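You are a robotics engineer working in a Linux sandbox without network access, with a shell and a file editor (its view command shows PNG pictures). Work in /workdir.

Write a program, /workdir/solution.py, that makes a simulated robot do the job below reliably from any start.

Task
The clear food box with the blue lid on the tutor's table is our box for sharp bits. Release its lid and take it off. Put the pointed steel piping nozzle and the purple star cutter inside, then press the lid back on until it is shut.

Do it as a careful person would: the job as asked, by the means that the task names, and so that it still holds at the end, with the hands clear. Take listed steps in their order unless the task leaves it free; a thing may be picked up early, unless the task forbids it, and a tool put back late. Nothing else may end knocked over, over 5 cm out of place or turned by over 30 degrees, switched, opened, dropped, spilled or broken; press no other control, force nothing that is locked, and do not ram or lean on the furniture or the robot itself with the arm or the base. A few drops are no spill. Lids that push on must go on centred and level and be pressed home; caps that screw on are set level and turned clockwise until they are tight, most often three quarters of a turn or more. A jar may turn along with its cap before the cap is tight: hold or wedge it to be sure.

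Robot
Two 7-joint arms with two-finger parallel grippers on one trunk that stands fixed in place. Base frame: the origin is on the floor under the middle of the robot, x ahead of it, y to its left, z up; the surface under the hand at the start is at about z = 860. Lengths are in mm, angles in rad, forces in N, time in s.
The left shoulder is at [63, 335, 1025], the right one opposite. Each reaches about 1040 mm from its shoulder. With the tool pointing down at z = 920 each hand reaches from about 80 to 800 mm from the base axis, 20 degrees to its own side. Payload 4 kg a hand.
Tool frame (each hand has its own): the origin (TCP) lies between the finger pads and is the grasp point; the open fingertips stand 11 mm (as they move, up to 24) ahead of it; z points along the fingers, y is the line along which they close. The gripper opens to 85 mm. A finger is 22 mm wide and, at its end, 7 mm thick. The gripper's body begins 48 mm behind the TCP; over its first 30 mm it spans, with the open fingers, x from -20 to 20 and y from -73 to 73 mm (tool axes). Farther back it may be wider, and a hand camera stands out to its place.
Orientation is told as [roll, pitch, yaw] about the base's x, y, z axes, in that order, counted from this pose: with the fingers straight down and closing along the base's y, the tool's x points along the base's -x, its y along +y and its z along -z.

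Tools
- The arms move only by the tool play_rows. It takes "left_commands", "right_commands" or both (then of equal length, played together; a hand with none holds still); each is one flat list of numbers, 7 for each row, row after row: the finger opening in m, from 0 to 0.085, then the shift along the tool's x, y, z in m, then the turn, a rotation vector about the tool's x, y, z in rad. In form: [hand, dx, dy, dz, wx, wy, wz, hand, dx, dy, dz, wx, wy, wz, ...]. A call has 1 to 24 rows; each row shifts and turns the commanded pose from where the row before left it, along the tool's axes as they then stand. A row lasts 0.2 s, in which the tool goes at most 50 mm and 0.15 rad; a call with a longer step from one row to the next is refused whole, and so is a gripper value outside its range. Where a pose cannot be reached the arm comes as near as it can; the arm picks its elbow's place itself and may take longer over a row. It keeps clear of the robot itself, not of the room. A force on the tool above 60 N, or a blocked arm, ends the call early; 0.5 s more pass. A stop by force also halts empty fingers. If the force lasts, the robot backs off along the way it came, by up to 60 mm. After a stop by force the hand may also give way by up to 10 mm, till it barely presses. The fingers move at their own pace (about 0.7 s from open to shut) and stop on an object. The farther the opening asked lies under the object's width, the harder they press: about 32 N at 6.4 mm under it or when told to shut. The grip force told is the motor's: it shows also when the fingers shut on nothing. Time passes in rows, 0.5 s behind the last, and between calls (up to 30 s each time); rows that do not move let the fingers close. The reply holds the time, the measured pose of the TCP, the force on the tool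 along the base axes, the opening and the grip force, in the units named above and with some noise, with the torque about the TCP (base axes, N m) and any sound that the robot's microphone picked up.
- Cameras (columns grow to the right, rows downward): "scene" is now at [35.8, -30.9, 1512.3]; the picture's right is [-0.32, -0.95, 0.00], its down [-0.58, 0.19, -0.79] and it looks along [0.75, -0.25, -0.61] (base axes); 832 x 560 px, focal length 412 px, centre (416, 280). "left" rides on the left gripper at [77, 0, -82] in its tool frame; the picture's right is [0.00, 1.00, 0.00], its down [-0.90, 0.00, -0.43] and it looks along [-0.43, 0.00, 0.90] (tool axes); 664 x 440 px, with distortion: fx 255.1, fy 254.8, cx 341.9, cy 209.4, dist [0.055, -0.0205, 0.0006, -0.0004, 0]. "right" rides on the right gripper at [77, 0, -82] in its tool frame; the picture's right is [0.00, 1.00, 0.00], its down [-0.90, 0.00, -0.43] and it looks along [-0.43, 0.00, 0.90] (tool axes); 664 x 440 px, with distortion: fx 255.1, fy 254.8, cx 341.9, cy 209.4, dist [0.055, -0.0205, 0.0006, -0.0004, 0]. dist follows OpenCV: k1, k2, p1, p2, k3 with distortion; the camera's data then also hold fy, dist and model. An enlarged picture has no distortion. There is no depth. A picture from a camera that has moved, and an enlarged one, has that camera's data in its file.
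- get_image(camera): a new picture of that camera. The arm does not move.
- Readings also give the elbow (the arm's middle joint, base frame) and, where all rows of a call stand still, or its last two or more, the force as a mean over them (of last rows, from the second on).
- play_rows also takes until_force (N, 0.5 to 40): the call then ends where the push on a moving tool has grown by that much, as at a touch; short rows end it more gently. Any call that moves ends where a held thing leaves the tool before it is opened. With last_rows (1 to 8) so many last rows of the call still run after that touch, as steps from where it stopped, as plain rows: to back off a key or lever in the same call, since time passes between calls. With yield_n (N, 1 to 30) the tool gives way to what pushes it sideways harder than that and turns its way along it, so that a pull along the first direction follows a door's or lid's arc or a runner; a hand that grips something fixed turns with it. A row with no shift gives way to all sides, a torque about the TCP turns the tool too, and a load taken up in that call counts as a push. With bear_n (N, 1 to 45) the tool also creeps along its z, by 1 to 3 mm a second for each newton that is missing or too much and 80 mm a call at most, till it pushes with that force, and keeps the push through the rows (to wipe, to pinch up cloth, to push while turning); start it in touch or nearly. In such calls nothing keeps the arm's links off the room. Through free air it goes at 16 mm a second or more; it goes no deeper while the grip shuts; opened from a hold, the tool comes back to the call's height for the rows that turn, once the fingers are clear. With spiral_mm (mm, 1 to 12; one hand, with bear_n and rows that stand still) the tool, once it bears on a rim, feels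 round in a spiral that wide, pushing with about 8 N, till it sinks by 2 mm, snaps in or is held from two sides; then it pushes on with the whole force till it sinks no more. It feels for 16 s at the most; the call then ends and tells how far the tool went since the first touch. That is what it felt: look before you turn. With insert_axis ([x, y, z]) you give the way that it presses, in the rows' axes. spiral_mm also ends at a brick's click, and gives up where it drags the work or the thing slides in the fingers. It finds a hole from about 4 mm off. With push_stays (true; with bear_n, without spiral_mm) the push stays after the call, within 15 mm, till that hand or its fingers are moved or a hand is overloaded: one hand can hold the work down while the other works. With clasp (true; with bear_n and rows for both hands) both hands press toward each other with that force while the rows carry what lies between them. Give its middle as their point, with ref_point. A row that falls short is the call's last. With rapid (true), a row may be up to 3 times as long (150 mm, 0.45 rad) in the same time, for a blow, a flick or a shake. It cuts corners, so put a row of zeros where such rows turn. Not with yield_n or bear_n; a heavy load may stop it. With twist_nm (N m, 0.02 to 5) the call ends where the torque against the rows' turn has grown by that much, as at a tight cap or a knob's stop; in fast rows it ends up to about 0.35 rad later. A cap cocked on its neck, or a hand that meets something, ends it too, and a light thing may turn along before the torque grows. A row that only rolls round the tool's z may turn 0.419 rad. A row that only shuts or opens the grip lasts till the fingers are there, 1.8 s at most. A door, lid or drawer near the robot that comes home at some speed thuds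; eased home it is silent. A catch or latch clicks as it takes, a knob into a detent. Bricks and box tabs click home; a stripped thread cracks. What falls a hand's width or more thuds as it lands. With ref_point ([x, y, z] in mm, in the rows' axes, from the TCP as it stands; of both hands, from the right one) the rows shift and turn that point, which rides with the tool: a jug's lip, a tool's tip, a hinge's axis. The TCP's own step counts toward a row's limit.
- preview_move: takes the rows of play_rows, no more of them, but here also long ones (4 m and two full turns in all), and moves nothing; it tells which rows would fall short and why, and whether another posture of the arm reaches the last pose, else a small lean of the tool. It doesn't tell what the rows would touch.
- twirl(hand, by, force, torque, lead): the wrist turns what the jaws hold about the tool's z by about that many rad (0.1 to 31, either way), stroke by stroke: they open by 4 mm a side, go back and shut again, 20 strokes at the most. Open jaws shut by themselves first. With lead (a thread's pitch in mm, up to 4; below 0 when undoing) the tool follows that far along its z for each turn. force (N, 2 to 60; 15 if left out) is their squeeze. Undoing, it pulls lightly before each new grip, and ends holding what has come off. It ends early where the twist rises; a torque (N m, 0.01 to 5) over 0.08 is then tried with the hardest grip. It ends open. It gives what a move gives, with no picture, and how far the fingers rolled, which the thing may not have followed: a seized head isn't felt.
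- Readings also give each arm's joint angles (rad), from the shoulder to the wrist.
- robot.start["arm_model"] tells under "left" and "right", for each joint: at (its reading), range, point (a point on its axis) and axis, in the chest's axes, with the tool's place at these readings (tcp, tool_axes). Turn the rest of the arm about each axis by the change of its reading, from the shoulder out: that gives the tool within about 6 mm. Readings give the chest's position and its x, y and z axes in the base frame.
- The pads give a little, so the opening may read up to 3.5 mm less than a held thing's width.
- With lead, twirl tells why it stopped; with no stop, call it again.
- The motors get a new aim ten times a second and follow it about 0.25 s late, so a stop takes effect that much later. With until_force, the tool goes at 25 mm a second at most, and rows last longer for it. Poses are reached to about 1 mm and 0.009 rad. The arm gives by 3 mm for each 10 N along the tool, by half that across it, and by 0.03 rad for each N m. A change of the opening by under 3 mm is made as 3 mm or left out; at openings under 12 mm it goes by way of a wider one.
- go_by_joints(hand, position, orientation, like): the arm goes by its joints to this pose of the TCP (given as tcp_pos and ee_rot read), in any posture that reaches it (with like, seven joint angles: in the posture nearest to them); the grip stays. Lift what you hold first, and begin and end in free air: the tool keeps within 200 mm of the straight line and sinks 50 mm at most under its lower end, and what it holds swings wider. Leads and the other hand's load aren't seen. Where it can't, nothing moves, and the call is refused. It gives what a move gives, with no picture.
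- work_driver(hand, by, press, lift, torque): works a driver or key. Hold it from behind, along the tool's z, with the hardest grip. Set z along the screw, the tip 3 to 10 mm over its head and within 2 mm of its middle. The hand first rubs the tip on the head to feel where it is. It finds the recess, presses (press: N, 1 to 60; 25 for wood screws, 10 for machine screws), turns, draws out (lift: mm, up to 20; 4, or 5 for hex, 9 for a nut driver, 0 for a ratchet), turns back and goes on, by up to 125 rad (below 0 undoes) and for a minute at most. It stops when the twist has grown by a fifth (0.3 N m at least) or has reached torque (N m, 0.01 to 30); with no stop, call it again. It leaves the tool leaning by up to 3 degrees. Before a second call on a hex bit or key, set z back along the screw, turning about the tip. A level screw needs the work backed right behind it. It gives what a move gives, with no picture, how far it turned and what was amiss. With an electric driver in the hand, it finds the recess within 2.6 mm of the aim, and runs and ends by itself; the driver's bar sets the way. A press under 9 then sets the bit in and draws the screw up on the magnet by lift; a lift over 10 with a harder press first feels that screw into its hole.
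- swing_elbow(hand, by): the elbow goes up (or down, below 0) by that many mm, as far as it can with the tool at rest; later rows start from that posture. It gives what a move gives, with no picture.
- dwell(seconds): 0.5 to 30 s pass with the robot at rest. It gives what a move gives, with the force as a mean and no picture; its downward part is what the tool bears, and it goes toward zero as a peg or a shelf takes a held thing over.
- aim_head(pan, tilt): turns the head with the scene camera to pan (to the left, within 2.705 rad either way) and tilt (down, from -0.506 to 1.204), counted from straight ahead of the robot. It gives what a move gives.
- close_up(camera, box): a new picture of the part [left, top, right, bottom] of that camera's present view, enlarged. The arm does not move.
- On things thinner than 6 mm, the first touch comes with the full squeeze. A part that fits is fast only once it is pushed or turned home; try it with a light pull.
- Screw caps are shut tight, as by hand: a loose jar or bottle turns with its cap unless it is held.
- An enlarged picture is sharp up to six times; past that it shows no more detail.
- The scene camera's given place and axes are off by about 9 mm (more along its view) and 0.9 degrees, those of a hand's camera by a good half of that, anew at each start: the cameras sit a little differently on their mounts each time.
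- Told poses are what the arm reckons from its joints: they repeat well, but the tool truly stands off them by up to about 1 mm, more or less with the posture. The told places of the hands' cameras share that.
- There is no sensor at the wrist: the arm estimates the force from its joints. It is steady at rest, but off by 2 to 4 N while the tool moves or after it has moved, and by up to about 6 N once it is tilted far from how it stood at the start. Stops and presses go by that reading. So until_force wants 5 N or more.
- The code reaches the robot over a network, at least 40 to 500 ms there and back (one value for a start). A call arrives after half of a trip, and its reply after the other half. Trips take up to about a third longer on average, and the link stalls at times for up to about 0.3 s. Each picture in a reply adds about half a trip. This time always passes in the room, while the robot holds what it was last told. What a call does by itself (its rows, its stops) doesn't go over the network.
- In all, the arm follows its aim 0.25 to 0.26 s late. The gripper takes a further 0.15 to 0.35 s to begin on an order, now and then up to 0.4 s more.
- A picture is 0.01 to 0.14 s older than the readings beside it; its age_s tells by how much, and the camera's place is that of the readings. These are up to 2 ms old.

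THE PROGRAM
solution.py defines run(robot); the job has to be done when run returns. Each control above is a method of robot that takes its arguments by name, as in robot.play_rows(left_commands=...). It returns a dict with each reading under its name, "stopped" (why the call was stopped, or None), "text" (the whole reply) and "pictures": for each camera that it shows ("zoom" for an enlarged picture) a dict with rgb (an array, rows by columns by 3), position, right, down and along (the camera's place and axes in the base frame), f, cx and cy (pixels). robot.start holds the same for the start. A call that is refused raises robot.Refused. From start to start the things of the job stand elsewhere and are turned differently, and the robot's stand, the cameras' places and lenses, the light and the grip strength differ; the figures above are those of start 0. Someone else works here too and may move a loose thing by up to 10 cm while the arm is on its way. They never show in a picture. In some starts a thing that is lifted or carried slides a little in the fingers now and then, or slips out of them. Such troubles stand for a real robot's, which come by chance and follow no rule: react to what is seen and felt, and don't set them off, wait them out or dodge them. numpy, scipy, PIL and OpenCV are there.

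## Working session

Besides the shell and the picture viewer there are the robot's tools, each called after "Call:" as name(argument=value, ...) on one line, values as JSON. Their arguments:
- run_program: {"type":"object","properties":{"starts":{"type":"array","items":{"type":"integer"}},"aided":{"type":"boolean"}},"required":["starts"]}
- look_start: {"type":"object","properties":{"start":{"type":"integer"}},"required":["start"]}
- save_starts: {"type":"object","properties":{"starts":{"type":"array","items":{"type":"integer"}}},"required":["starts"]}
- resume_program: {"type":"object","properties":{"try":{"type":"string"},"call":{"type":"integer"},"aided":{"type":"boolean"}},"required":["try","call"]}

Start 0 reads:
clock: 0.0
left_tcp_pos: [352.1, 132.5, 1165.5]
left_ee_rot: [0.002, -0.002, 0.002]
left_contact_force: [0.0, 0.0, 0.0]
left_moment: [0.0, 0.0, 0.0]
left_finger_gap: 85.2
left_grasp_force: 0.0
left_joint angles: [0.489, 0.099, -0.119, 1.372, 0.014, 1.67, 2.534]
left_elbow: [99.0, 315.8, 1443.9]
right_tcp_pos: [404.5, -218.6, 1146.4]
right_ee_rot: [0.0, 0.0, 0.002]
right_contact_force: [0.0, 0.0, 0.0]
right_moment: [0.0, 0.0, 0.0]
right_finger_gap: 85.2
right_grasp_force: 0.0
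right_joint angles: [-0.572, 0.274, -1.187, 1.389, 0.255, 1.644, 2.56]
right_elbow: [145.9, -397.1, 1430.9]
chest position: [0.0, -0.0, 1024.8]
chest axes: [[1.0, 0.0004, 0.0], [-0.0004, 1.0, 0.0], [0.0, 0.0, 1.0]]
head pan, tilt: [-0.325, 0.653]
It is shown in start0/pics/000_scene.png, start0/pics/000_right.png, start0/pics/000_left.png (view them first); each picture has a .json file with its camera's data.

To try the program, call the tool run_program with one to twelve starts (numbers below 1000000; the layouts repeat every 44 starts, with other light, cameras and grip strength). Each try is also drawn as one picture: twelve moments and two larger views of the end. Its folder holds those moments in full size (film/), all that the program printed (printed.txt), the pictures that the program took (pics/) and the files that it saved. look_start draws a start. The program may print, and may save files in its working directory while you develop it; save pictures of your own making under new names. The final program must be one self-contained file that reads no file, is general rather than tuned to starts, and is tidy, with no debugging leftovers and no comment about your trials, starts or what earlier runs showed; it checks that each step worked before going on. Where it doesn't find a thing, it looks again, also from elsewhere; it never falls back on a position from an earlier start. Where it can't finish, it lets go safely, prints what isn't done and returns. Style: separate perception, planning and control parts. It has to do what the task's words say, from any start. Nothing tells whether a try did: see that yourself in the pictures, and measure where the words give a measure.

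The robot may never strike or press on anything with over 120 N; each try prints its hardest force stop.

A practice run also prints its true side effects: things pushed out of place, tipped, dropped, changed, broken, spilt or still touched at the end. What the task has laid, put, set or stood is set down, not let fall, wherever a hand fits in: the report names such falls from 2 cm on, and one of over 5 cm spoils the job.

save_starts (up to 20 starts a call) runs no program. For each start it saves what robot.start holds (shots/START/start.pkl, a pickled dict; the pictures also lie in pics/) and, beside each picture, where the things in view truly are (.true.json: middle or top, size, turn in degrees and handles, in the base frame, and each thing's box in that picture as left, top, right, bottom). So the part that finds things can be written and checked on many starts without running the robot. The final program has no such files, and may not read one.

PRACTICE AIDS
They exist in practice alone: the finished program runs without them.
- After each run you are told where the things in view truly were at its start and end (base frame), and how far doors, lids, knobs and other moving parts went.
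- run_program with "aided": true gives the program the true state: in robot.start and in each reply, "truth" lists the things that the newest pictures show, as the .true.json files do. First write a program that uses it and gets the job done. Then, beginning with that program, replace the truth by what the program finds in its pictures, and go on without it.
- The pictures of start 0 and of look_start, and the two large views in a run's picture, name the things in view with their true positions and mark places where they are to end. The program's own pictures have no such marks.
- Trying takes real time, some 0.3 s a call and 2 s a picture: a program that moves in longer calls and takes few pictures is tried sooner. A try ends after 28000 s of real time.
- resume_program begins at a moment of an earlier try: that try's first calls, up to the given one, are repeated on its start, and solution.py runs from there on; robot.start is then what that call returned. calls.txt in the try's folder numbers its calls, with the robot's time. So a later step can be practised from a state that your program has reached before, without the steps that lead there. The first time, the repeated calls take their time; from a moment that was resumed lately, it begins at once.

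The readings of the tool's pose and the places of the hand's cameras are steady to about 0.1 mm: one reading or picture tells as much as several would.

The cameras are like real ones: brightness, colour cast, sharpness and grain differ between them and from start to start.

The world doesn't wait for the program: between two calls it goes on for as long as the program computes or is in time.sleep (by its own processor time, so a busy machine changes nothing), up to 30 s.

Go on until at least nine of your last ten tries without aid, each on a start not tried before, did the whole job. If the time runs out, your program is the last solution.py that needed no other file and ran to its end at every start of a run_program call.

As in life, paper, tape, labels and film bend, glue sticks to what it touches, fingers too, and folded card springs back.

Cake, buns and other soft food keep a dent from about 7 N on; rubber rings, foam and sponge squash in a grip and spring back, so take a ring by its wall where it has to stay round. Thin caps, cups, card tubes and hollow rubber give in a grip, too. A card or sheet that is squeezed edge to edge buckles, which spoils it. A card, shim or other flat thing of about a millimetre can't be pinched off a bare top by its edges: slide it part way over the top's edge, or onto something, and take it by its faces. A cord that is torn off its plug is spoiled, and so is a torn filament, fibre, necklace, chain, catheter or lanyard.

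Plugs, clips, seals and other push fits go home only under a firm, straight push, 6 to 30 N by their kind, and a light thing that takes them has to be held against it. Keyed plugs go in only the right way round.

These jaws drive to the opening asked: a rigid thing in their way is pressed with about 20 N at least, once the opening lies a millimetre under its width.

```bash
cd /workdir; ls -laR . | head -50; cat start0/pics/*.json; nproc; free -g; python3 -c "import numpy, scipy, cv2, PIL; print(numpy.__version__, scipy.__version__, cv2.__version__, PIL.__version__)"; python3 --version; pip list 2>/dev/null
```

```text
.:
total 16
drwxr-xr-x  4 agent agent 4096 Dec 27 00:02 .
drwxr-xr-x 22 root  root  4096 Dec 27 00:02 ..
drwxr-xr-x  2 agent agent 4096 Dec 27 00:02 pics
drwxr-xr-x  3 agent agent 4096 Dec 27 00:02 start0

./pics:
total 8
drwxr-xr-x 2 agent agent 4096 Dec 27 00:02 .
drwxr-xr-x 4 agent agent 4096 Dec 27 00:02 ..

./start0:
total 12
drwxr-xr-x 3 agent agent 4096 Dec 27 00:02 .
drwxr-xr-x 4 agent agent 4096 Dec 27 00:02 ..
drwxr-xr-x 2 agent agent 4096 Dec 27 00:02 pics

./start0/pics:
total 1400
drwxr-xr-x 2 agent agent   4096 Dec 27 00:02 .
drwxr-xr-x 3 agent agent   4096 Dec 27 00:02 ..
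-rw-r--r-- 1 agent agent    271 Jan  1  1970 000_left.json
-rw-r--r-- 1 agent agent 377009 Jan  1  1970 000_left.png
-rw-r--r-- 1 agent agent    272 Jan  1  1970 000_right.json
-rw-r--r-- 1 agent agent 330126 Jan  1  1970 000_right.png
-rw-r--r-- 1 agent agent    196 Jan  1  1970 000_scene.json
-rw-r--r-- 1 agent agent 699245 Jan  1  1970 000_scene.png
{"position": [275.2, 132.8, 1246.9], "right": [-0.0004, 1.0, 0.0015], "down": [0.9029, -0.0002, 0.4299], "along": [0.4299, 0.0015, -0.9029], "f": 255.1, "cx": 341.9, "cy": 209.4, "fy": 254.8, "dist": [0.055, -0.0205, 0.0006, -0.0004, 0], "model": "radial", "age_s": 0.04}{"position": [326.4, -219.4, 1228.1], "right": [-0.0003, 1.0, 0.0004], "down": [0.9032, 0.0001, 0.4292], "along": [0.4292, 0.0005, -0.9032], "f": 255.1, "cx": 341.9, "cy": 209.4, "fy": 254.8, "dist": [0.055, -0.0205, 0.0006, -0.0004, 0], "model": "radial", "age_s": 0.018}{"position": [35.8, -30.9, 1512.3], "right": [-0.3188, -0.9478, 0.0], "down": [-0.5751, 0.1934, -0.7949], "along": [0.7534, -0.2534, -0.6068], "f": 412.1, "cx": 416.0, "cy": 280.0, "age_s": 0.015}2
               total        used        free      shared  buff/cache   available
Mem:               3           0           3           0           0           3
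Swap:              0           0           0
2.3.5 1.16.1 4.12.0 12.3.0
Python 3.13.15
```

View /workdir/start0/pics/000_scene.png

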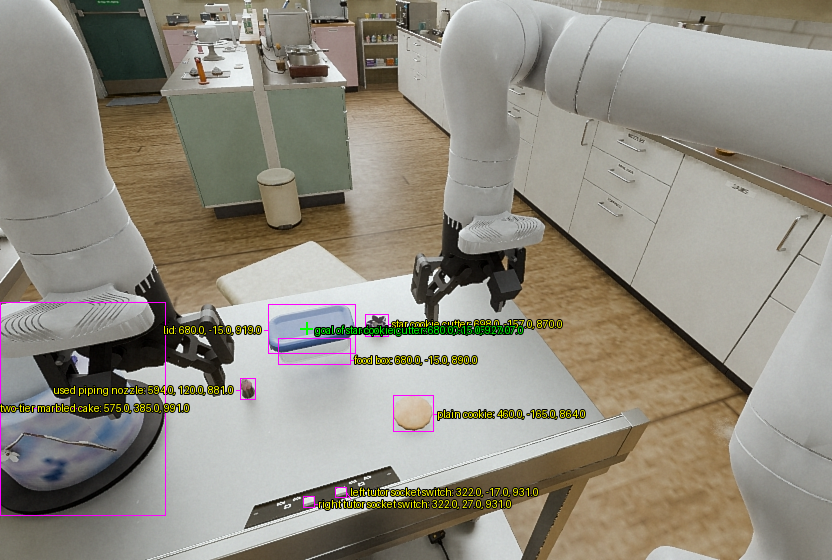

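View /workdir/start0/pics/000_right.png

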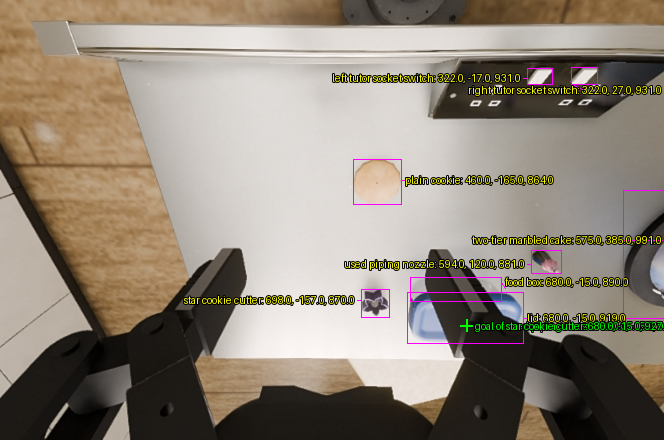

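View /workdir/start0/pics/000_left.png

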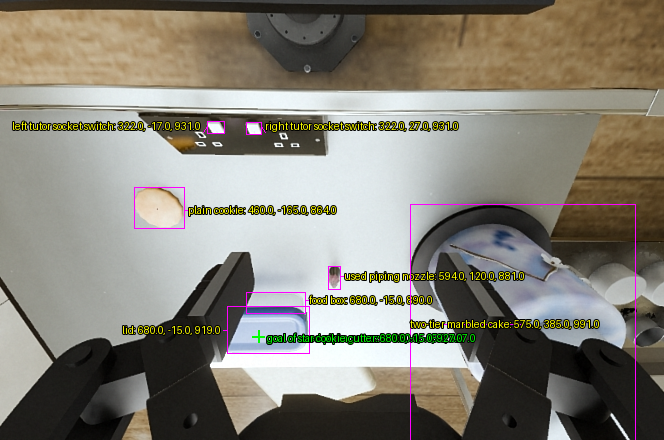

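Call:
save_starts(starts=[0,1,2,3,4,5,6,7,8,9,10,11,12,13,14,15,16,17,18,19])

```text
shots/0: start.pkl, pics/000_scene.true.json, pics/000_right.true.json, pics/000_left.true.json
shots/1: start.pkl, pics/000_scene.true.json, pics/000_right.true.json, pics/000_left.true.json
shots/2: start.pkl, pics/000_scene.true.json, pics/000_right.true.json, pics/000_left.true.json
shots/3: start.pkl, pics/000_scene.true.json, pics/000_right.true.json, pics/000_left.true.json
shots/4: start.pkl, pics/000_scene.true.json, pics/000_right.true.json, pics/000_left.true.json
shots/5: start.pkl, pics/000_scene.true.json, pics/000_right.true.json, pics/000_left.true.json
shots/6: start.pkl, pics/000_scene.true.json, pics/000_right.true.json, pics/000_left.true.json
shots/7: start.pkl, pics/000_scene.true.json, pics/000_right.true.json, pics/000_left.true.json
shots/8: start.pkl, pics/000_scene.true.json, pics/000_right.true.json, pics/000_left.true.json
shots/9: start.pkl, pics/000_scene.true.json, pics/000_right.true.json, pics/000_left.true.json
shots/10: start.pkl, pics/000_scene.true.json, pics/000_right.true.json, pics/000_left.true.json
shots/11: start.pkl, pics/000_scene.true.json, pics/000_right.true.json, pics/000_left.true.json
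shots/12: start.pkl, pics/000_scene.true.json, pics/000_right.true.json, pics/000_left.true.json
shots/13: start.pkl, pics/000_scene.true.json, pics/000_right.true.json, pics/000_left.true.json
shots/14: start.pkl, pics/000_scene.true.json, pics/000_right.true.json, pics/000_left.true.json
shots/15: start.pkl, pics/000_scene.true.json, pics/000_right.true.json, pics/000_left.true.json
shots/16: start.pkl, pics/000_scene.true.json, pics/000_right.true.json, pics/000_left.true.json
shots/17: start.pkl, pics/000_scene.true.json, pics/000_right.true.json, pics/000_left.true.json
shots/18: start.pkl, pics/000_scene.true.json, pics/000_right.true.json, pics/000_left.true.json
shots/19: start.pkl, pics/000_scene.true.json, pics/000_right.true.json, pics/000_left.true.json
```

```bash
cd /workdir; ls -R shots/0; cat shots/0/pics/000_scene.true.json; echo; python3 -c "
import pickle
s=pickle.load(open('shots/0/start.pkl','rb'))
for k,v in s.items():
    if k=='pictures':
        for c,p in v.items(): print(c,{a:(b.shape if a=='rgb' else b) for a,b in p.items()})
    else: print(k,':',v)
"
```

```text
shots/0:
pics
start.pkl

shots/0/pics:
000_left.json
000_left.png
000_left.true.json
000_right.json
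000_right.png
000_right.true.json
000_scene.json
000_scene.png
000_scene.true.json
{"time_s": 0.0, "things": [{"name": "food box", "centre": [680.0, -15.0, 890.0], "size": [162.0, 90.0, 61.0], "yaw": 90.0, "tilt": 0, "foot_top_z": [860.0, 921.0], "box": [278, 338, 350, 364]}, {"name": "used piping nozzle", "centre": [594.0, 120.0, 881.0], "size": [24.0, 24.0, 42.0], "yaw": 166.0, "tilt": 0, "foot_top_z": [860.0, 902.0], "box": [240, 378, 255, 399]}, {"name": "star cookie cutter", "centre": [698.0, -157.0, 870.0], "size": [50.0, 52.0, 20.0], "yaw": -133.0, "tilt": 0, "foot_top_z": [860.0, 880.0], "box": [365, 314, 388, 336]}, {"name": "right tutor socket switch", "centre": [322.0, 27.0, 931.0], "handles": [[328.0, 27.0, 929.0]], "moves": "turns", "axis": [0.0, 1.0, 0.0], "pivot": [321.0, 27.0, 930.0], "now": -7.0, "shut_open": [-7.0, 7.0], "box": [303, 496, 314, 507]}, {"name": "left tutor socket switch", "centre": [322.0, -17.0, 931.0], "handles": [[328.0, -17.0, 929.0]], "moves": "turns", "axis": [0.0, 1.0, 0.0], "pivot": [321.0, -17.0, 930.0], "now": -7.0, "shut_open": [-7.0, 7.0], "box": [335, 487, 346, 497]}, {"name": "plain cookie", "centre": [460.0, -165.0, 864.0], "size": [70.0, 70.0, 8.0], "yaw": 90.0, "tilt": 0, "foot_top_z": [860.0, 868.0], "box": [393, 395, 433, 431]}, {"name": "two-tier marbled cake", "centre": [575.0, 385.0, 991.0], "size": [244.0, 244.0, 262.0], "yaw": 90.0, "tilt": 0, "foot_top_z": [860.0, 1122.0], "box": [0, 302, 165, 515]}, {"name": "lid", "centre": [680.0, -15.0, 919.0], "size": [170.0, 98.0, 17.0], "yaw": 90.0, "tilt": 0, "foot_top_z": [911.0, 928.0], "box": [268, 304, 355, 353]}]}
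stopped : None
text : clock: 0.0
left_tcp_pos: [352.1, 132.5, 1165.5]
left_ee_rot: [0.002, -0.002, 0.002]
left_contact_force: [0.0, 0.0, 0.0]
left_moment: [0.0, 0.0, 0.0]
left_finger_gap: 85.2
left_grasp_force: 0.0
left_joint angles: [0.489, 0.099, -0.119, 1.372, 0.014, 1.67, 2.534]
left_elbow: [99.0, 315.8, 1443.9]
right_tcp_pos: [404.5, -218.6, 1146.4]
right_ee_rot: [0.0, 0.0, 0.002]
right_contact_force: [0.0, 0.0, 0.0]
right_moment: [0.0, 0.0, 0.0]
right_finger_gap: 85.2
right_grasp_force: 0.0
right_joint angles: [-0.572, 0.274, -1.187, 1.389, 0.255, 1.644, 2.56]
right_elbow: [145.9, -397.1, 1430.9]
chest position: [0.0, -0.0, 1024.8]
chest axes: [[1.0, 0.0004, 0.0], [-0.0004, 1.0, 0.0], [0.0, 0.0, 1.0]]
head pan, tilt: [-0.325, 0.653]
clock : 0.0
left_tcp_pos : [352.1, 132.5, 1165.5]
left_ee_rot : [0.002, -0.002, 0.002]
left_contact_force : [0.0, 0.0, 0.0]
left_moment : [0.0, 0.0, 0.0]
left_finger_gap : 85.2
left_grasp_force : 0.0
left_joint angles : [0.489, 0.099, -0.119, 1.372, 0.014, 1.67, 2.534]
left_elbow : [99.0, 315.8, 1443.9]
right_tcp_pos : [404.5, -218.6, 1146.4]
right_ee_rot : [0.0, 0.0, 0.002]
right_contact_force : [0.0, 0.0, 0.0]
right_moment : [0.0, 0.0, 0.0]
right_finger_gap : 85.2
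right_grasp_force : 0.0
right_joint angles : [-0.572, 0.274, -1.187, 1.389, 0.255, 1.644, 2.56]
right_elbow : [145.9, -397.1, 1430.9]
chest position : [0.0, -0.0, 1024.8]
chest axes : [[1.0, 0.0004, 0.0], [-0.0004, 1.0, 0.0], [0.0, 0.0, 1.0]]
head pan, tilt : [-0.325, 0.653]
scene {'position': array([  35.8,  -30.9, 1512.3]), 'right': array([-0.3188, -0.9478,  0.    ]), 'down': array([-0.5751,  0.1934, -0.7949]), 'along': array([ 0.7534, -0.2534, -0.6068]), 'f': 412.1, 'cx': 416.0, 'cy': 280.0, 'age_s': 0.015, 'rgb': (560, 832, 3)}
right {'position': array([ 326.4, -219.4, 1228.1]), 'right': array([-3.e-04,  1.e+00,  4.e-04]), 'down': array([9.032e-01, 1.000e-04, 4.292e-01]), 'along': array([ 4.292e-01,  5.000e-04, -9.032e-01]), 'f': 255.1, 'cx': 341.9, 'cy': 209.4, 'fy': 254.8, 'dist': array([ 0.055 , -0.0205,  0.0006, -0.0004,  0.    ]), 'model': 'radial', 'age_s': 0.018, 'rgb': (440, 664, 3)}
left {'position': array([ 275.2,  132.8, 1246.9]), 'right': array([-4.0e-04,  1.0e+00,  1.5e-03]), 'down': array([ 9.029e-01, -2.000e-04,  4.299e-01]), 'along': array([ 0.4299,  0.0015, -0.9029]), 'f': 255.1, 'cx': 341.9, 'cy': 209.4, 'fy': 254.8, 'dist': array([ 0.055 , -0.0205,  0.0006, -0.0004,  0.    ]), 'model': 'radial', 'age_s': 0.04, 'rgb': (440, 664, 3)}
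arm_model : {'left': {'at': [0.48922, 0.09931, -0.11903, 1.3727, 0.01379, 1.67028, 2.53422], 'range': [[-3.05433, 3.05433], [-2.19911, 2.19911], [-3.05433, 3.05433], [0.03491, 2.53073], [-3.05433, 3.05433], [-2.04204, 2.04204], [-3.05433, 3.05433]], 'point': [[60.0, 330.0, -128.4], [62.5, 334.7, 0.0], [83.9, 330.6, 209.3], [98.7, 315.5, 418.8], [265.5, 192.1, 439.6], [352.0, 131.9, 450.1], [352.1, 132.0, 282.6]], 'axis': [[0.0, 0.0, -1.0], [0.4699, 0.8827, 0.0], [0.0875, -0.0466, 0.9951], [0.5709, 0.821, -0.0118], [0.8176, -0.5671, 0.0994], [0.5698, 0.8218, 0.0019], [0.0011, 0.0016, -1.0]], 'slides': [False, False, False, False, False, False, False], 'tcp': [352.2, 132.2, 140.6], 'tool_axes': [[-1.0, -0.0011, -0.0011], [-0.0011, 1.0, 0.0016], [0.0011, 0.0016, -1.0]]}, 'right': {'at': [-0.57247, 0.27471, -1.18717, 1.38998, 0.25464, 1.64375, 2.56022], 'range': [[-3.05433, 3.05433], [-2.19911, 2.19911], [-3.05433, 3.05433], [0.03491, 2.53073], [-3.05433, 3.05433], [-2.04204, 2.04204], [-3.05433, 3.05433]], 'point': [[60.0, -330.0, -128.4], [57.1, -334.5, 0.0], [101.6, -370.8, 202.5], [146.1, -396.6, 406.6], [316.2, -277.2, 423.5], [404.4, -219.0, 431.2], [404.3, -218.8, 263.7]], 'axis': [[0.0, 0.0, 1.0], [0.5418, 0.8405, 0.0], [-0.228, 0.1469, -0.9625], [-0.5475, 0.7981, 0.2515], [-0.833, -0.5484, -0.0732], [-0.5499, 0.8353, 0.0002], [-0.0002, -0.0004, 1.0]], 'slides': [False, False, False, False, False, False, False], 'tcp': [404.3, -218.7, 121.7], 'tool_axes': [[-1.0, -0.0008, -0.0002], [-0.0008, 1.0, 0.0004], [0.0002, 0.0004, -1.0]]}}
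```

Call:
save_starts(starts=[20,21,22,23,24,25,26,27,28,29,30,31,32,33,34,35,36,37,38,39])

```text
shots/20: start.pkl, pics/000_scene.true.json, pics/000_right.true.json, pics/000_left.true.json
shots/21: start.pkl, pics/000_scene.true.json, pics/000_right.true.json, pics/000_left.true.json
shots/22: start.pkl, pics/000_scene.true.json, pics/000_right.true.json, pics/000_left.true.json
shots/23: start.pkl, pics/000_scene.true.json, pics/000_right.true.json, pics/000_left.true.json
shots/24: start.pkl, pics/000_scene.true.json, pics/000_right.true.json, pics/000_left.true.json
shots/25: start.pkl, pics/000_scene.true.json, pics/000_right.true.json, pics/000_left.true.json
shots/26: start.pkl, pics/000_scene.true.json, pics/000_right.true.json, pics/000_left.true.json
shots/27: start.pkl, pics/000_scene.true.json, pics/000_right.true.json, pics/000_left.true.json
shots/28: start.pkl, pics/000_scene.true.json, pics/000_right.true.json, pics/000_left.true.json
shots/29: start.pkl, pics/000_scene.true.json, pics/000_right.true.json, pics/000_left.true.json
shots/30: start.pkl, pics/000_scene.true.json, pics/000_right.true.json, pics/000_left.true.json
shots/31: start.pkl, pics/000_scene.true.json, pics/000_right.true.json, pics/000_left.true.json
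shots/32: start.pkl, pics/000_scene.true.json, pics/000_right.true.json, pics/000_left.true.json
shots/33: start.pkl, pics/000_scene.true.json, pics/000_right.true.json, pics/000_left.true.json
shots/34: start.pkl, pics/000_scene.true.json, pics/000_right.true.json, pics/000_left.true.json
shots/35: start.pkl, pics/000_scene.true.json, pics/000_right.true.json, pics/000_left.true.json
shots/36: start.pkl, pics/000_scene.true.json, pics/000_right.true.json, pics/000_left.true.json
shots/37: start.pkl, pics/000_scene.true.json, pics/000_right.true.json, pics/000_left.true.json
shots/38: start.pkl, pics/000_scene.true.json, pics/000_right.true.json, pics/000_left.true.json
shots/39: start.pkl, pics/000_scene.true.json, pics/000_right.true.json, pics/000_left.true.json
```

Call:
save_starts(starts=[40,41,42,43,44,45,46,47])

```text
shots/40: start.pkl, pics/000_scene.true.json, pics/000_right.true.json, pics/000_left.true.json
shots/41: start.pkl, pics/000_scene.true.json, pics/000_right.true.json, pics/000_left.true.json
shots/42: start.pkl, pics/000_scene.true.json, pics/000_right.true.json, pics/000_left.true.json
shots/43: start.pkl, pics/000_scene.true.json, pics/000_right.true.json, pics/000_left.true.json
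shots/44: start.pkl, pics/000_scene.true.json, pics/000_right.true.json, pics/000_left.true.json
shots/45: start.pkl, pics/000_scene.true.json, pics/000_right.true.json, pics/000_left.true.json
shots/46: start.pkl, pics/000_scene.true.json, pics/000_right.true.json, pics/000_left.true.json
shots/47: start.pkl, pics/000_scene.true.json, pics/000_right.true.json, pics/000_left.true.json
```

```bash
cd /workdir; mkdir -p dev; cat > dev/list.py <<'E'
import json,pickle,glob
for s in range(48):
    T={}
    for c in ['scene','left','right']:
        for t in json.load(open(f'shots/{s}/pics/000_{c}.true.json'))['things']:
            T[t['name']]=t
    st=pickle.load(open(f'shots/{s}/start.pkl','rb'))
    def f(n):
        t=T.get(n)
        if not t: return '-'
        return '%4d,%4d,%4d y%4d'%(*t['centre'],t.get('yaw',0))+('T%d'%t['tilt'] if t.get('tilt') else '')
    print(s,'box',f('food box'),'|noz',f('used piping nozzle'),'|star',f('star cookie cutter'),'|ck',f('plain cookie'),'|cake',f('two-tier marbled cake'),'|sw',f('left tutor socket switch')[:14], [n for n in T if n not in ('food box','used piping nozzle','star cookie cutter','plain cookie','two-tier marbled cake','left tutor socket switch','right tutor socket switch','lid')])
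    print('     ',T['food box']['size'],T['lid']['size'],T['lid']['foot_top_z'],T.get('used piping nozzle',{}).get('size'),T.get('star cookie cutter',{}).get('size'),st['left_tcp_pos'],st['right_tcp_pos'],st['head pan, tilt'])
E
python3 dev/list.py
```

```text
0 box  680, -15, 890 y  90 |noz  594, 120, 881 y 166 |star  698,-157, 870 y-133 |ck  460,-165, 864 y  90 |cake  575, 385, 991 y  90 |sw  322, -17, 931 []
      [162.0, 90.0, 61.0] [170.0, 98.0, 17.0] [911.0, 928.0] [24.0, 24.0, 42.0] [50.0, 52.0, 20.0] [352.1, 132.5, 1165.5] [404.5, -218.6, 1146.4] [-0.325, 0.653]
1 box  680,  37, 890 y  90 |noz  814, 152, 881 y -56 |star  599,-276, 870 y 150 |ck  460,-113, 864 y  90 |cake  575, 435, 991 y  90 |sw  322,  33, 931 []
      [162.0, 90.0, 61.0] [170.0, 98.0, 17.0] [911.0, 928.0] [24.0, 24.0, 42.0] [50.0, 52.0, 20.0] [352.7, 131.0, 1155.6] [414.5, -199.9, 1152.5] [0.068, 0.815]
2 box  680, 108, 890 y  90 |noz  580, 285, 881 y  30 |star  633,-285, 870 y -44 |ck  460, -42, 864 y  90 |cake - |sw  322,  83, 931 []
      [162.0, 90.0, 61.0] [170.0, 98.0, 17.0] [911.0, 928.0] [24.0, 24.0, 42.0] [50.0, 52.0, 20.0] [342.9, 154.8, 1166.4] [356.7, -118.2, 1161.9] [0.087, 0.569]
3 box  630,-152, 890 y  90 |noz  665, 157, 881 y  55 |star  427,-219, 870 y  -2 |ck  410,-302, 864 y  90 |cake - |sw  272,  83, 931 []
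      [162.0, 90.0, 61.0] [170.0, 98.0, 17.0] [911.0, 928.0] [24.0, 24.0, 42.0] [50.0, 52.0, 20.0] [366.5, 85.8, 1207.3] [327.8, -185.2, 1225.6] [-0.405, 1.021]
4 box  630,-243, 890 y  90 |noz  757,-215, 881 y  13 |star  537,-394, 870 y  17 |ck  410,-393, 864 y  90 |cake - |sw  272, -17, 931 []
      [162.0, 90.0, 61.0] [170.0, 98.0, 17.0] [911.0, 928.0] [24.0, 24.0, 42.0] [50.0, 52.0, 20.0] [374.9, -28.5, 1134.5] [380.1, -439.5, 1175.0] [-0.658, 0.815]
5 box  711, -20, 890 y  90 |noz  611,  54, 881 y-143 |star  654,-159, 870 y 129 |ck  491,-170, 864 y  90 |cake  575, 435, 991 y  90 |sw  322,  33, 931 []
      [162.0, 90.0, 61.0] [170.0, 98.0, 17.0] [911.0, 928.0] [24.0, 24.0, 42.0] [50.0, 52.0, 20.0] [423.5, 178.9, 1152.9] [347.7, -144.9, 1202.5] [-0.271, 0.894]
6 box  630,  28, 890 y  90 |noz  728, 204, 881 y -17 |star  472,-373, 870 y -94 |ck  410,-122, 864 y  90 |cake  525, 435, 991 y  90 |sw  272,  33, 931 []
      [162.0, 90.0, 61.0] [170.0, 98.0, 17.0] [911.0, 928.0] [24.0, 24.0, 42.0] [50.0, 52.0, 20.0] [433.1, 154.4, 1111.5] [398.0, -230.3, 1176.4] [-0.255, 0.719]
7 box  663,  30, 890 y  90 |noz  387, 168, 881 y  98 |star  554,-207, 870 y -24 |ck  443,-120, 864 y  90 |cake - |sw  272,  83, 931 []
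      [162.0, 90.0, 61.0] [170.0, 98.0, 17.0] [911.0, 928.0] [24.0, 24.0, 42.0] [50.0, 52.0, 20.0] [352.4, 131.9, 1185.8] [342.9, -154.7, 1194.3] [0.099, 1.0]
8 box  680, 126, 890 y  90 |noz  549, 104, 881 y  86 |star  606,-107, 870 y  13 |ck  460, -24, 864 y  90 |cake  575, 485, 991 y  90 |sw  322,  83, 931 []
      [162.0, 90.0, 61.0] [170.0, 98.0, 17.0] [911.0, 928.0] [24.0, 24.0, 42.0] [50.0, 52.0, 20.0] [323.3, 192.0, 1188.6] [358.3, -114.4, 1165.6] [-0.141, 0.906]
9 box  665, -20, 890 y  90 |noz  444, 133, 881 y -32 |star  520, -19, 870 y  34 |ck  445,-170, 864 y  90 |cake  525, 435, 991 y  90 |sw  272,  33, 931 []
      [162.0, 90.0, 61.0] [170.0, 98.0, 17.0] [911.0, 928.0] [24.0, 24.0, 42.0] [50.0, 52.0, 20.0] [339.8, 159.4, 1175.3] [360.9, -105.7, 1154.1] [-0.044, 0.922]
10 box  630,  33, 890 y  90 |noz  569, 175, 881 y -37 |star  591,-143, 870 y  48 |ck  410,-117, 864 y  90 |cake  525, 435, 991 y  90 |sw  272,  33, 931 []
      [162.0, 90.0, 61.0] [170.0, 98.0, 17.0] [911.0, 928.0] [24.0, 24.0, 42.0] [50.0, 52.0, 20.0] [400.0, 226.4, 1179.8] [349.4, -139.6, 1157.8] [0.157, 0.974]
11 box  680,  91, 890 y  90 |noz  745, 285, 881 y-177 |star  774,-227, 870 y 158 |ck  460, -59, 864 y  90 |cake - |sw  322,  83, 931 []
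      [162.0, 90.0, 61.0] [170.0, 98.0, 17.0] [911.0, 928.0] [24.0, 24.0, 42.0] [50.0, 52.0, 20.0] [314.3, 206.0, 1236.3] [429.2, -164.4, 1150.3] [-0.204, 0.607]
12 box  630,-172, 890 y  90 |noz  722,-109, 881 y -58 |star  519,-235, 870 y-143 |ck  410,-322, 864 y  90 |cake  525, 435, 991 y  90 |sw  272,  33, 931 []
      [162.0, 90.0, 61.0] [170.0, 98.0, 17.0] [911.0, 928.0] [24.0, 24.0, 42.0] [50.0, 52.0, 20.0] [370.4, 64.0, 1164.9] [301.2, -225.6, 1239.0] [-0.51, 0.922]
13 box  711, -20, 890 y  90 |noz  549, 226, 881 y-112 |star  663,-217, 870 y 150 |ck  491,-170, 864 y  90 |cake  525, 435, 991 y  90 |sw  272,  33, 931 []
      [162.0, 90.0, 61.0] [170.0, 98.0, 17.0] [911.0, 928.0] [24.0, 24.0, 42.0] [50.0, 52.0, 20.0] [424.9, 175.6, 1111.9] [431.9, -158.5, 1111.5] [0.066, 0.909]
14 box  680,  99, 890 y  90 |noz  543, 186, 881 y 160 |star  419,-213, 870 y-121 |ck  460, -51, 864 y  90 |cake  575, 585, 991 y  90 |sw  322, 183, 931 []
      [162.0, 90.0, 61.0] [170.0, 98.0, 17.0] [911.0, 928.0] [24.0, 24.0, 42.0] [50.0, 52.0, 20.0] [397.6, 231.9, 1161.3] [346.7, -146.1, 1190.1] [0.236, 0.798]
15 box  630,-115, 890 y  90 |noz  752, 193, 881 y  97 |star  528,-417, 870 y 120 |ck  410,-265, 864 y  90 |cake  525, 435, 991 y  90 |sw  272,  33, 931 []
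      [162.0, 90.0, 61.0] [170.0, 98.0, 17.0] [911.0, 928.0] [24.0, 24.0, 42.0] [50.0, 52.0, 20.0] [359.4, 111.0, 1169.5] [320.0, -197.4, 1199.2] [-0.134, 0.696]
16 box  785, -20, 890 y  90 |noz  559, 144, 881 y  26 |star  689,-104, 870 y-150 |ck  565,-170, 864 y  90 |cake  525, 435, 991 y  90 |sw  272,  33, 931 []Traceback (most recent call last):
  File "/workdir/dev/list.py", line 13, in <module>
    print('     ',T['food box']['size'],T['lid']['size'],T['lid']['foot_top_z'],T.get('used piping nozzle',{}).get('size'),T.get('star cookie cutter',{}).get('size'),st['left_tcp_pos'],st['right_tcp_pos'],st['head pan, tilt'])
                                        ~^^^^^^^
KeyError: 'lid'
```

```bash
cd /workdir; cat > dev/list.py <<'E'
import json,pickle,glob
for s in range(16,48):
    T={}
    for c in ['scene','left','right']:
        for t in json.load(open(f'shots/{s}/pics/000_{c}.true.json'))['things']:
            T[t['name']]=t
    st=pickle.load(open(f'shots/{s}/start.pkl','rb'))
    def f(n):
        t=T.get(n)
        if not t: return '-'
        return '%4d,%4d y%4d'%(*t['centre'][:2],t.get('yaw',0))+('T%d'%t['tilt'] if t.get('tilt') else '')
    print(s,'box',f('food box'),'|noz',f('used piping nozzle'),'|star',f('star cookie cutter'),'|ck',f('plain cookie')[:9],'|cake',f('two-tier marbled cake')[:9],'|sw',f('left tutor socket switch')[:9], [n for n in T if n not in ('food box','used piping nozzle','star cookie cutter','plain cookie','two-tier marbled cake','left tutor socket switch','right tutor socket switch','lid')], T['food box']['size'],T['food box']['foot_top_z'])
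E
python3 dev/list.py
cat > dev/mont.py <<'E'
import sys,cv2,numpy as np
def montage(files,cols,scale,out):
    ims=[cv2.resize(cv2.imread(f),None,fx=scale,fy=scale,interpolation=cv2.INTER_AREA) for f in files]
    h=max(i.shape[0] for i in ims);w=max(i.shape[1] for i in ims)
    rows=(len(ims)+cols-1)//cols
    M=np.zeros((rows*h,cols*w,3),np.uint8)
    for k,i in enumerate(ims):
        M[k//cols*h:k//cols*h+i.shape[0],k%cols*w:k%cols*w+i.shape[1]]=i
    cv2.imwrite(out,M)
if __name__=='__main__':
    montage(sys.argv[4:],int(sys.argv[2]),float(sys.argv[3]),sys.argv[1])
E
python3 dev/mont.py /tmp/m.png 3 0.7 $(for i in 1 2 3 4 6 11 12 15 16; do echo shots/$i/pics/000_scene.png; done)
```

```text
16 box  785, -20 y  90 |noz  559, 144 y  26 |star  689,-104 y-150 |ck  565,-170 |cake  525, 435 |sw  272,  33 [] [162.0, 90.0, 61.0] [860.0, 921.0]
17 box  783,  30 y  90 |noz  680,  71 y  89 |star  633,-337 y -26 |ck  563,-120 |cake  525, 485 |sw  272,  83 [] [162.0, 90.0, 61.0] [860.0, 921.0]
18 box  691, -70 y  90 |noz  643, 198 y-157 |star  746,-251 y  58 |ck  471,-220 |cake  525, 385 |sw  272, -17 [] [162.0, 90.0, 61.0] [860.0, 921.0]
19 box  680,-155 y  90 |noz  607,-187 y 174 |star  541,-115 y -29 |ck  460,-305 |cake - |sw  322,  83 [] [162.0, 90.0, 61.0] [860.0, 921.0]
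20 box  628, -20 y  90 |noz  472,  -6 y 147 |star  706,-223 y-163 |ck  408,-170 |cake  575, 435 |sw  322,  33 [] [162.0, 90.0, 61.0] [860.0, 921.0]
21 box  630,-132 y  90 |noz  446, -94 y -98 |star  742,-339 y -89 |ck  410,-282 |cake  525, 435 |sw  272,  33 [] [162.0, 90.0, 61.0] [860.0, 921.0]
22 box  578,  30 y  90 |noz  670, 297 y -29 |star  355,-286 y  18 |ck  358,-120 |cake  525, 485 |sw  272,  83 [] [162.0, 90.0, 61.0] [860.0, 921.0]
23 box  630,-192 y  90 |noz  630, 155 y 149 |star  598,-426 y  63 |ck  410,-342 |cake  525, 435 |sw  272,  33 [] [162.0, 90.0, 61.0] [860.0, 921.0]
24 box  662,  80 y  90 |noz  486, 224 y-143 |star  734,-235 y  28 |ck  442, -70 |cake - |sw  272, 133 [] [162.0, 90.0, 61.0] [860.0, 921.0]
25 box  630,-128 y  90 |noz  575,  98 y-176 |star  519,-232 y -37 |ck  410,-278 |cake  525, 435 |sw  272,  33 [] [162.0, 90.0, 61.0] [860.0, 921.0]
26 box  590, -20 y  90 |noz  500, 176 y-174 |star  562,-327 y-102 |ck  370,-170 |cake  525, 435 |sw  272,  33 [] [162.0, 90.0, 61.0] [860.0, 921.0]
27 box  680,-162 y  90 |noz  696, -20 y 172 |star  572,-187 y  59 |ck  460,-312 |cake - |sw  322,  33 [] [162.0, 90.0, 61.0] [860.0, 921.0]
28 box  630,-178 y  90 |noz  479, 168 y 133 |star  736,-300 y -52 |ck  410,-328 |cake  525, 435 |sw  272,  33 [] [162.0, 90.0, 61.0] [860.0, 921.0]
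29 box  630,  21 y  90 |noz  786, 307 y -30 |star  525,-251 y  48 |ck  410,-129 |cake  525, 535 |sw  272, 133 [] [162.0, 90.0, 61.0] [860.0, 921.0]
30 box  596, -20 y  90 |noz  403, 251 y  33 |star  531,-420 y  87 |ck  376,-170 |cake  525, 435 |sw  272,  33 [] [162.0, 90.0, 61.0] [860.0, 921.0]
31 box  630,-139 y  90 |noz  408, 162 y 145 |star  438,-371 y -72 |ck  410,-289 |cake - |sw  272,  83 [] [162.0, 90.0, 61.0] [860.0, 921.0]
32 box  680,  27 y  90 |noz  554,   6 y-135 |star  658,-310 y -54 |ck  460,-123 |cake - |sw  322,  33 [] [162.0, 90.0, 61.0] [860.0, 921.0]
33 box  630,-222 y  90 |noz  498, -17 y  -6 |star  733,-474 y-177 |ck  410,-372 |cake  525, 385 |sw  272, -17 [] [162.0, 90.0, 61.0] [860.0, 921.0]
34 box  645,  30 y  90 |noz  446, 123 y  88 |star  537,-281 y -45 |ck  425,-120 |cake  575, 485 |sw  322,  83 [] [162.0, 90.0, 61.0] [860.0, 921.0]
35 box  630,-267 y  90 |noz  467, -25 y 169 |star  668,-420 y-178 |ck  410,-417 |cake  525, 385 |sw  272, -17 [] [162.0, 90.0, 61.0] [860.0, 921.0]
36 box  762,  30 y  90 |noz  493, 332 y -79 |star  594,-349 y -73 |ck  542,-120 |cake  525, 485 |sw  272,  83 [] [162.0, 90.0, 61.0] [860.0, 921.0]
37 box  630,  26 y  90 |noz  778,  82 y-145 |star  786,-131 y -47 |ck  410,-124 |cake  525, 435 |sw  272,  33 [] [162.0, 90.0, 61.0] [860.0, 921.0]
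38 box  663, -20 y  90 |noz  469, 159 y 126 |star  667,-347 y  68 |ck  443,-170 |cake  525, 435 |sw  272,  33 [] [162.0, 90.0, 61.0] [860.0, 921.0]
39 box  630,-165 y  90 |noz  689, -51 y  -5 |star  464,-431 y -97 |ck  410,-315 |cake  525, 385 |sw  272, -17 [] [162.0, 90.0, 61.0] [860.0, 921.0]
40 box  630, -80 y  90 |noz  474, 152 y -77 |star  688,-291 y-109 |ck  410,-230 |cake  525, 435 |sw  272,  33 [] [162.0, 90.0, 61.0] [860.0, 921.0]
41 box  680,  88 y  90 |noz  590, 110 y  73 |star  844,-110 y  69 |ck  460, -62 |cake - |sw  322,  83 [] [162.0, 90.0, 61.0] [860.0, 921.0]
42 box  717, -20 y  90 |noz  454, 154 y-158 |star  601,-185 y-138 |ck  497,-170 |cake  525, 435 |sw  272,  33 [] [162.0, 90.0, 61.0] [860.0, 921.0]
43 box  818, -70 y  90 |noz  790,  92 y  83 |star  821,-268 y-132 |ck  598,-220 |cake  575, 385 |sw  322, -17 [] [162.0, 90.0, 61.0] [860.0, 921.0]
44 box  680, -15 y  90 |noz  594, 120 y 166 |star  698,-157 y-133 |ck  460,-165 |cake  575, 385 |sw  322, -17 [] [162.0, 90.0, 61.0] [860.0, 921.0]
45 box  680,  37 y  90 |noz  814, 152 y -56 |star  599,-276 y 150 |ck  460,-113 |cake  575, 435 |sw  322,  33 [] [162.0, 90.0, 61.0] [860.0, 921.0]
46 box  680, 108 y  90 |noz  580, 285 y  30 |star  633,-285 y -44 |ck  460, -42 |cake  575, 485 |sw  322,  83 [] [162.0, 90.0, 61.0] [860.0, 921.0]
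47 box  630,-152 y  90 |noz  665, 157 y  55 |star  427,-219 y  -2 |ck  410,-302 |cake  525, 485 |sw  272,  83 [] [162.0, 90.0, 61.0] [860.0, 921.0]
```

View /tmp/m.png

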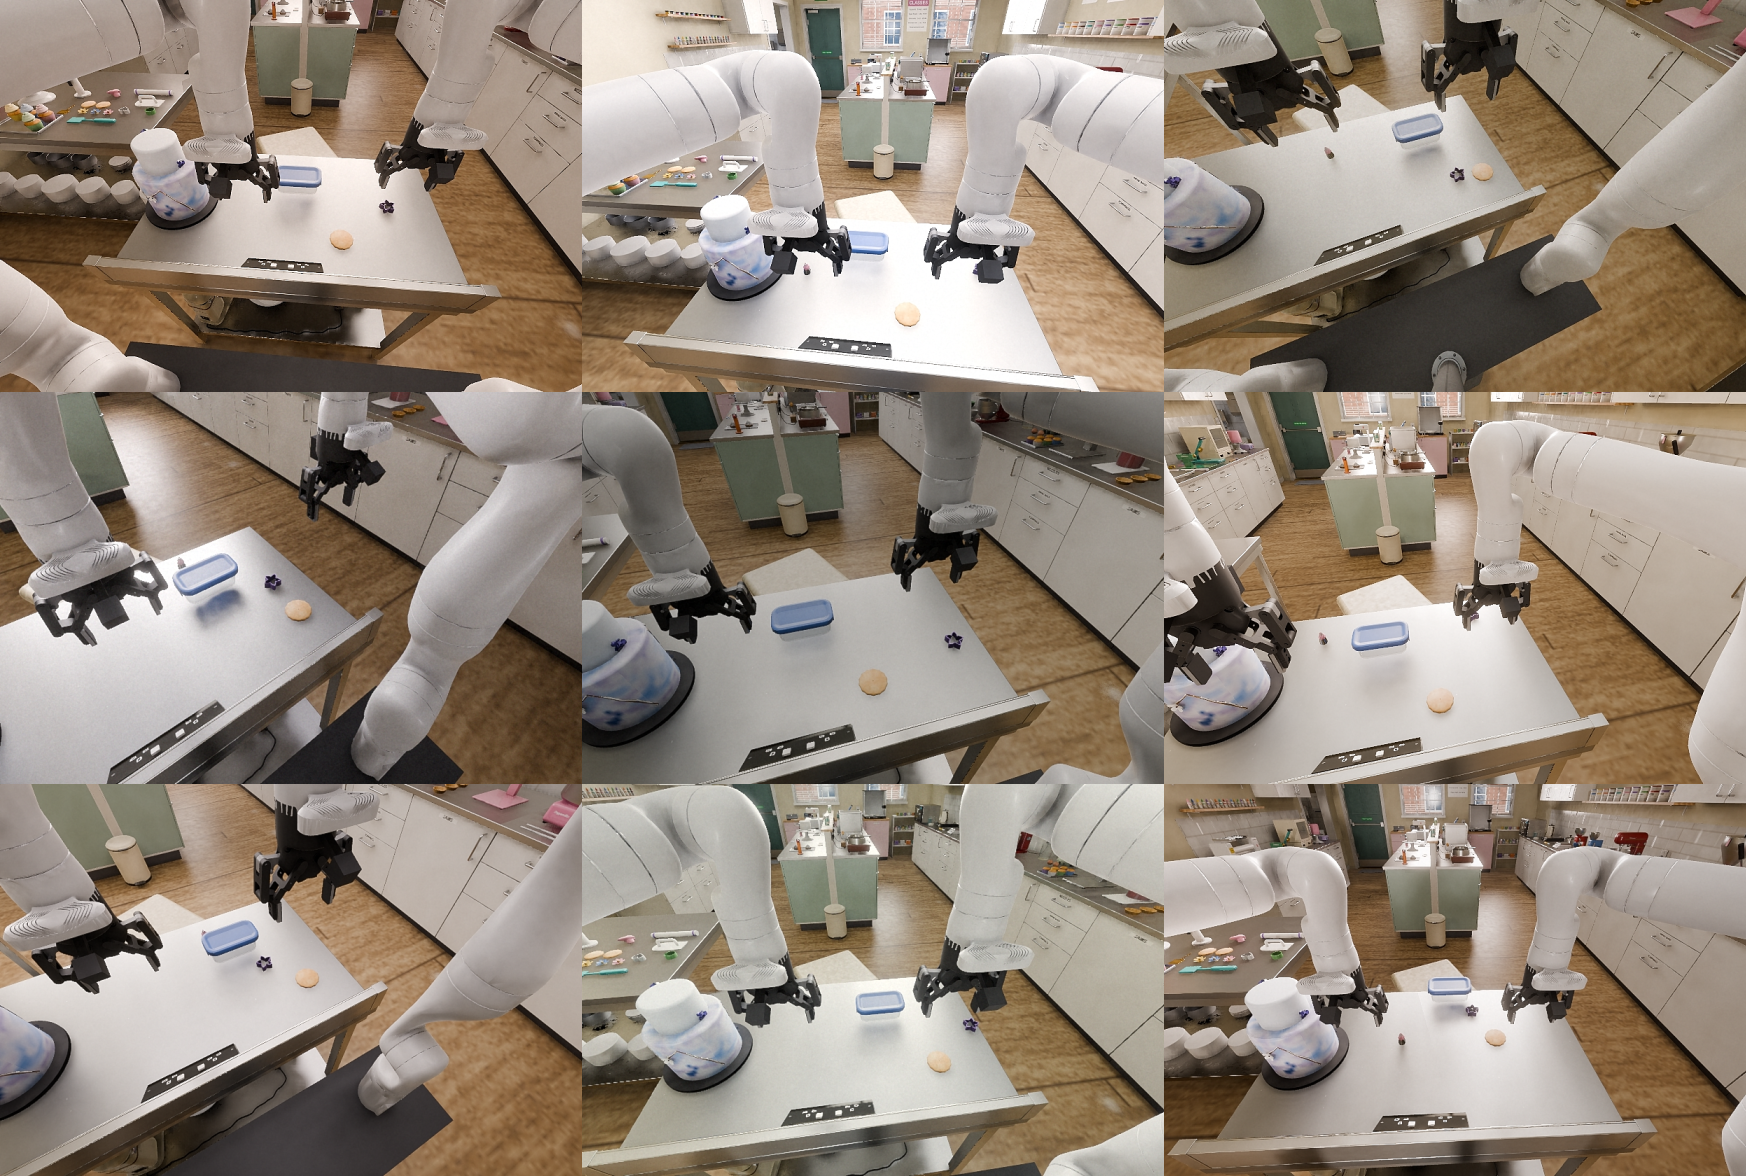

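```bash
cd /workdir; cat > dev/base.py <<'E'
import numpy as np, cv2
from scipy.spatial.transform import Rotation as Rot
R0=np.diag([-1.,1,-1])
def rpy2R(rpy): return Rot.from_euler('xyz',rpy).as_matrix()@R0
def R2rpy(R): return Rot.from_matrix(R@R0.T).as_euler('xyz')
def frame(z,y):
    z=np.array(z,float);z/=np.linalg.norm(z);y=np.array(y,float);y-=z*(y@z);y/=np.linalg.norm(y)
    return np.column_stack([np.cross(y,z),y,z])
class Bot:
    def __init__(s,robot):
        s.r=robot; s.last=robot.start; s.grip={h:min(85,robot.start[h+'_finger_gap']) for h in('left','right')}
    def pose(s,h): return np.array(s.last[h+'_tcp_pos'],float), rpy2R(s.last[h+'_ee_rot'])
    def rows(s,h,p,R,grip=None,step=45,rstep=0.14,n=None):
        p0,Ra=s.pose(h); p=np.array(p,float)
        if R is None: R=Ra
        w=Rot.from_matrix(Ra.T@R).as_rotvec()
        n=n or max(1,int(np.ceil(max(np.linalg.norm(p-p0)/step,np.linalg.norm(w)/rstep))))
        g=s.grip[h] if grip is None else grip
        out=[];Rc=Ra
        for i in range(n):
            out.append([g/1000,*(Rc.T@(p-p0)/n/1000),*(w/n)]);Rc=Rc@Rot.from_rotvec(w/n).as_matrix()
        return out
    def play(s,h,rows,**kw):
        for i in range(0,len(rows),24):
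            s.last=s.r.play_rows(**{h+'_commands':[float(v) for r in rows[i:i+24] for v in r]},**kw)
            s.grip[h]=rows[min(i+23,len(rows)-1)][0]*1000
            if s.last['stopped']: break
        s.say(h)
        return s.last
    def say(s,h):
        L=s.last
        print(h,'t',L['clock'],'p',L[h+'_tcp_pos'],'r',L[h+'_ee_rot'],'F',L[h+'_contact_force'],'M',L[h+'_moment'],'gap',L[h+'_finger_gap'],L[h+'_grasp_force'],'STOP' if L['stopped'] else '',L['stopped'] or '',[(k,L[k]) for k in L if 'sound' in k or 'hear' in k])
    def go(s,h,p,R=None,grip=None,step=45,rstep=0.14,n=None,**kw):
        return s.play(h,s.rows(h,p,R,grip,step,rstep,n),**kw)
    def jaws(s,h,g): return s.play(h,[[g/1000,0,0,0,0,0,0]])
    def pic(s,cam):
        r=s.r.get_image(camera=cam); return r['pictures'][cam]
    def zoom(s,cam,box):
        return s.r.close_up(camera=cam,box=[int(b) for b in box])['pictures']['zoom']
def proj(P,X):
    d=np.asarray(X,float)-P['position']
    x,y,z=d@P['right'],d@P['down'],d@P['along']
    x,y=x/z,y/z
    if 'dist' in P:
        k1,k2,p1,p2,k3=P['dist'];r2=x*x+y*y;k=1+k1*r2+k2*r2*r2+k3*r2**3
        x,y=x*k+2*p1*x*y+p2*(r2+2*x*x),y*k+p1*(r2+2*y*y)+2*p2*x*y
    return np.stack([P['cx']+P['f']*x,P['cy']+P.get('fy',P['f'])*y],-1)
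def zoom_at(b,cam,P,X,half):
    u,v=proj(P,X);H,W=P['rgb'].shape[:2];hv=half*H/W
    u=np.clip(u,half,W-half);v=np.clip(v,hv,H-hv)
    return b.zoom(cam,[u-half,v-hv,u+half,v+hv])
E
cat > dev/e1.py <<'E'
def run(robot):
    b=Bot(robot)
    box=np.array([680,-15,919.])
    P=robot.start['pictures']['scene']
    z=zoom_at(b,'scene',P,box-[0,0,20],70)
    print({k:(v.shape if k=='rgb' else v) for k,v in z.items()})
    zoom_at(b,'scene',P,[594,120,881],40)
    r=b.go('right',[640,-15,1010],rpy2R([0,0,0]))
    print(r['text']); print(list(r.keys()), list(r.get('pictures',{}).keys()))
    P=b.pic('right')
    zoom_at(b,'right',P,box,160)
    # side view from the right
    b.go('right',[680,-200,1010],rpy2R([0,0,np.pi/2]))
    b.go('right',[680,-180,940],rpy2R([0,-0.6,np.pi/2]))
    P=b.pic('right')
    zoom_at(b,'right',P,box-[0,80,15],110)
    b.go('right',[680,-200,1030],rpy2R([0,0,np.pi/2]))
    b.go('right',[560,-15,1030],rpy2R([0,0,0]))
    b.go('right',[560,-15,900],rpy2R([0,-0.5,0]))
    P=b.pic('right')
    zoom_at(b,'right',P,box-[45,0,15],160)
E
cat dev/base.py dev/e1.py > solution.py
```

```text
(no output)
```

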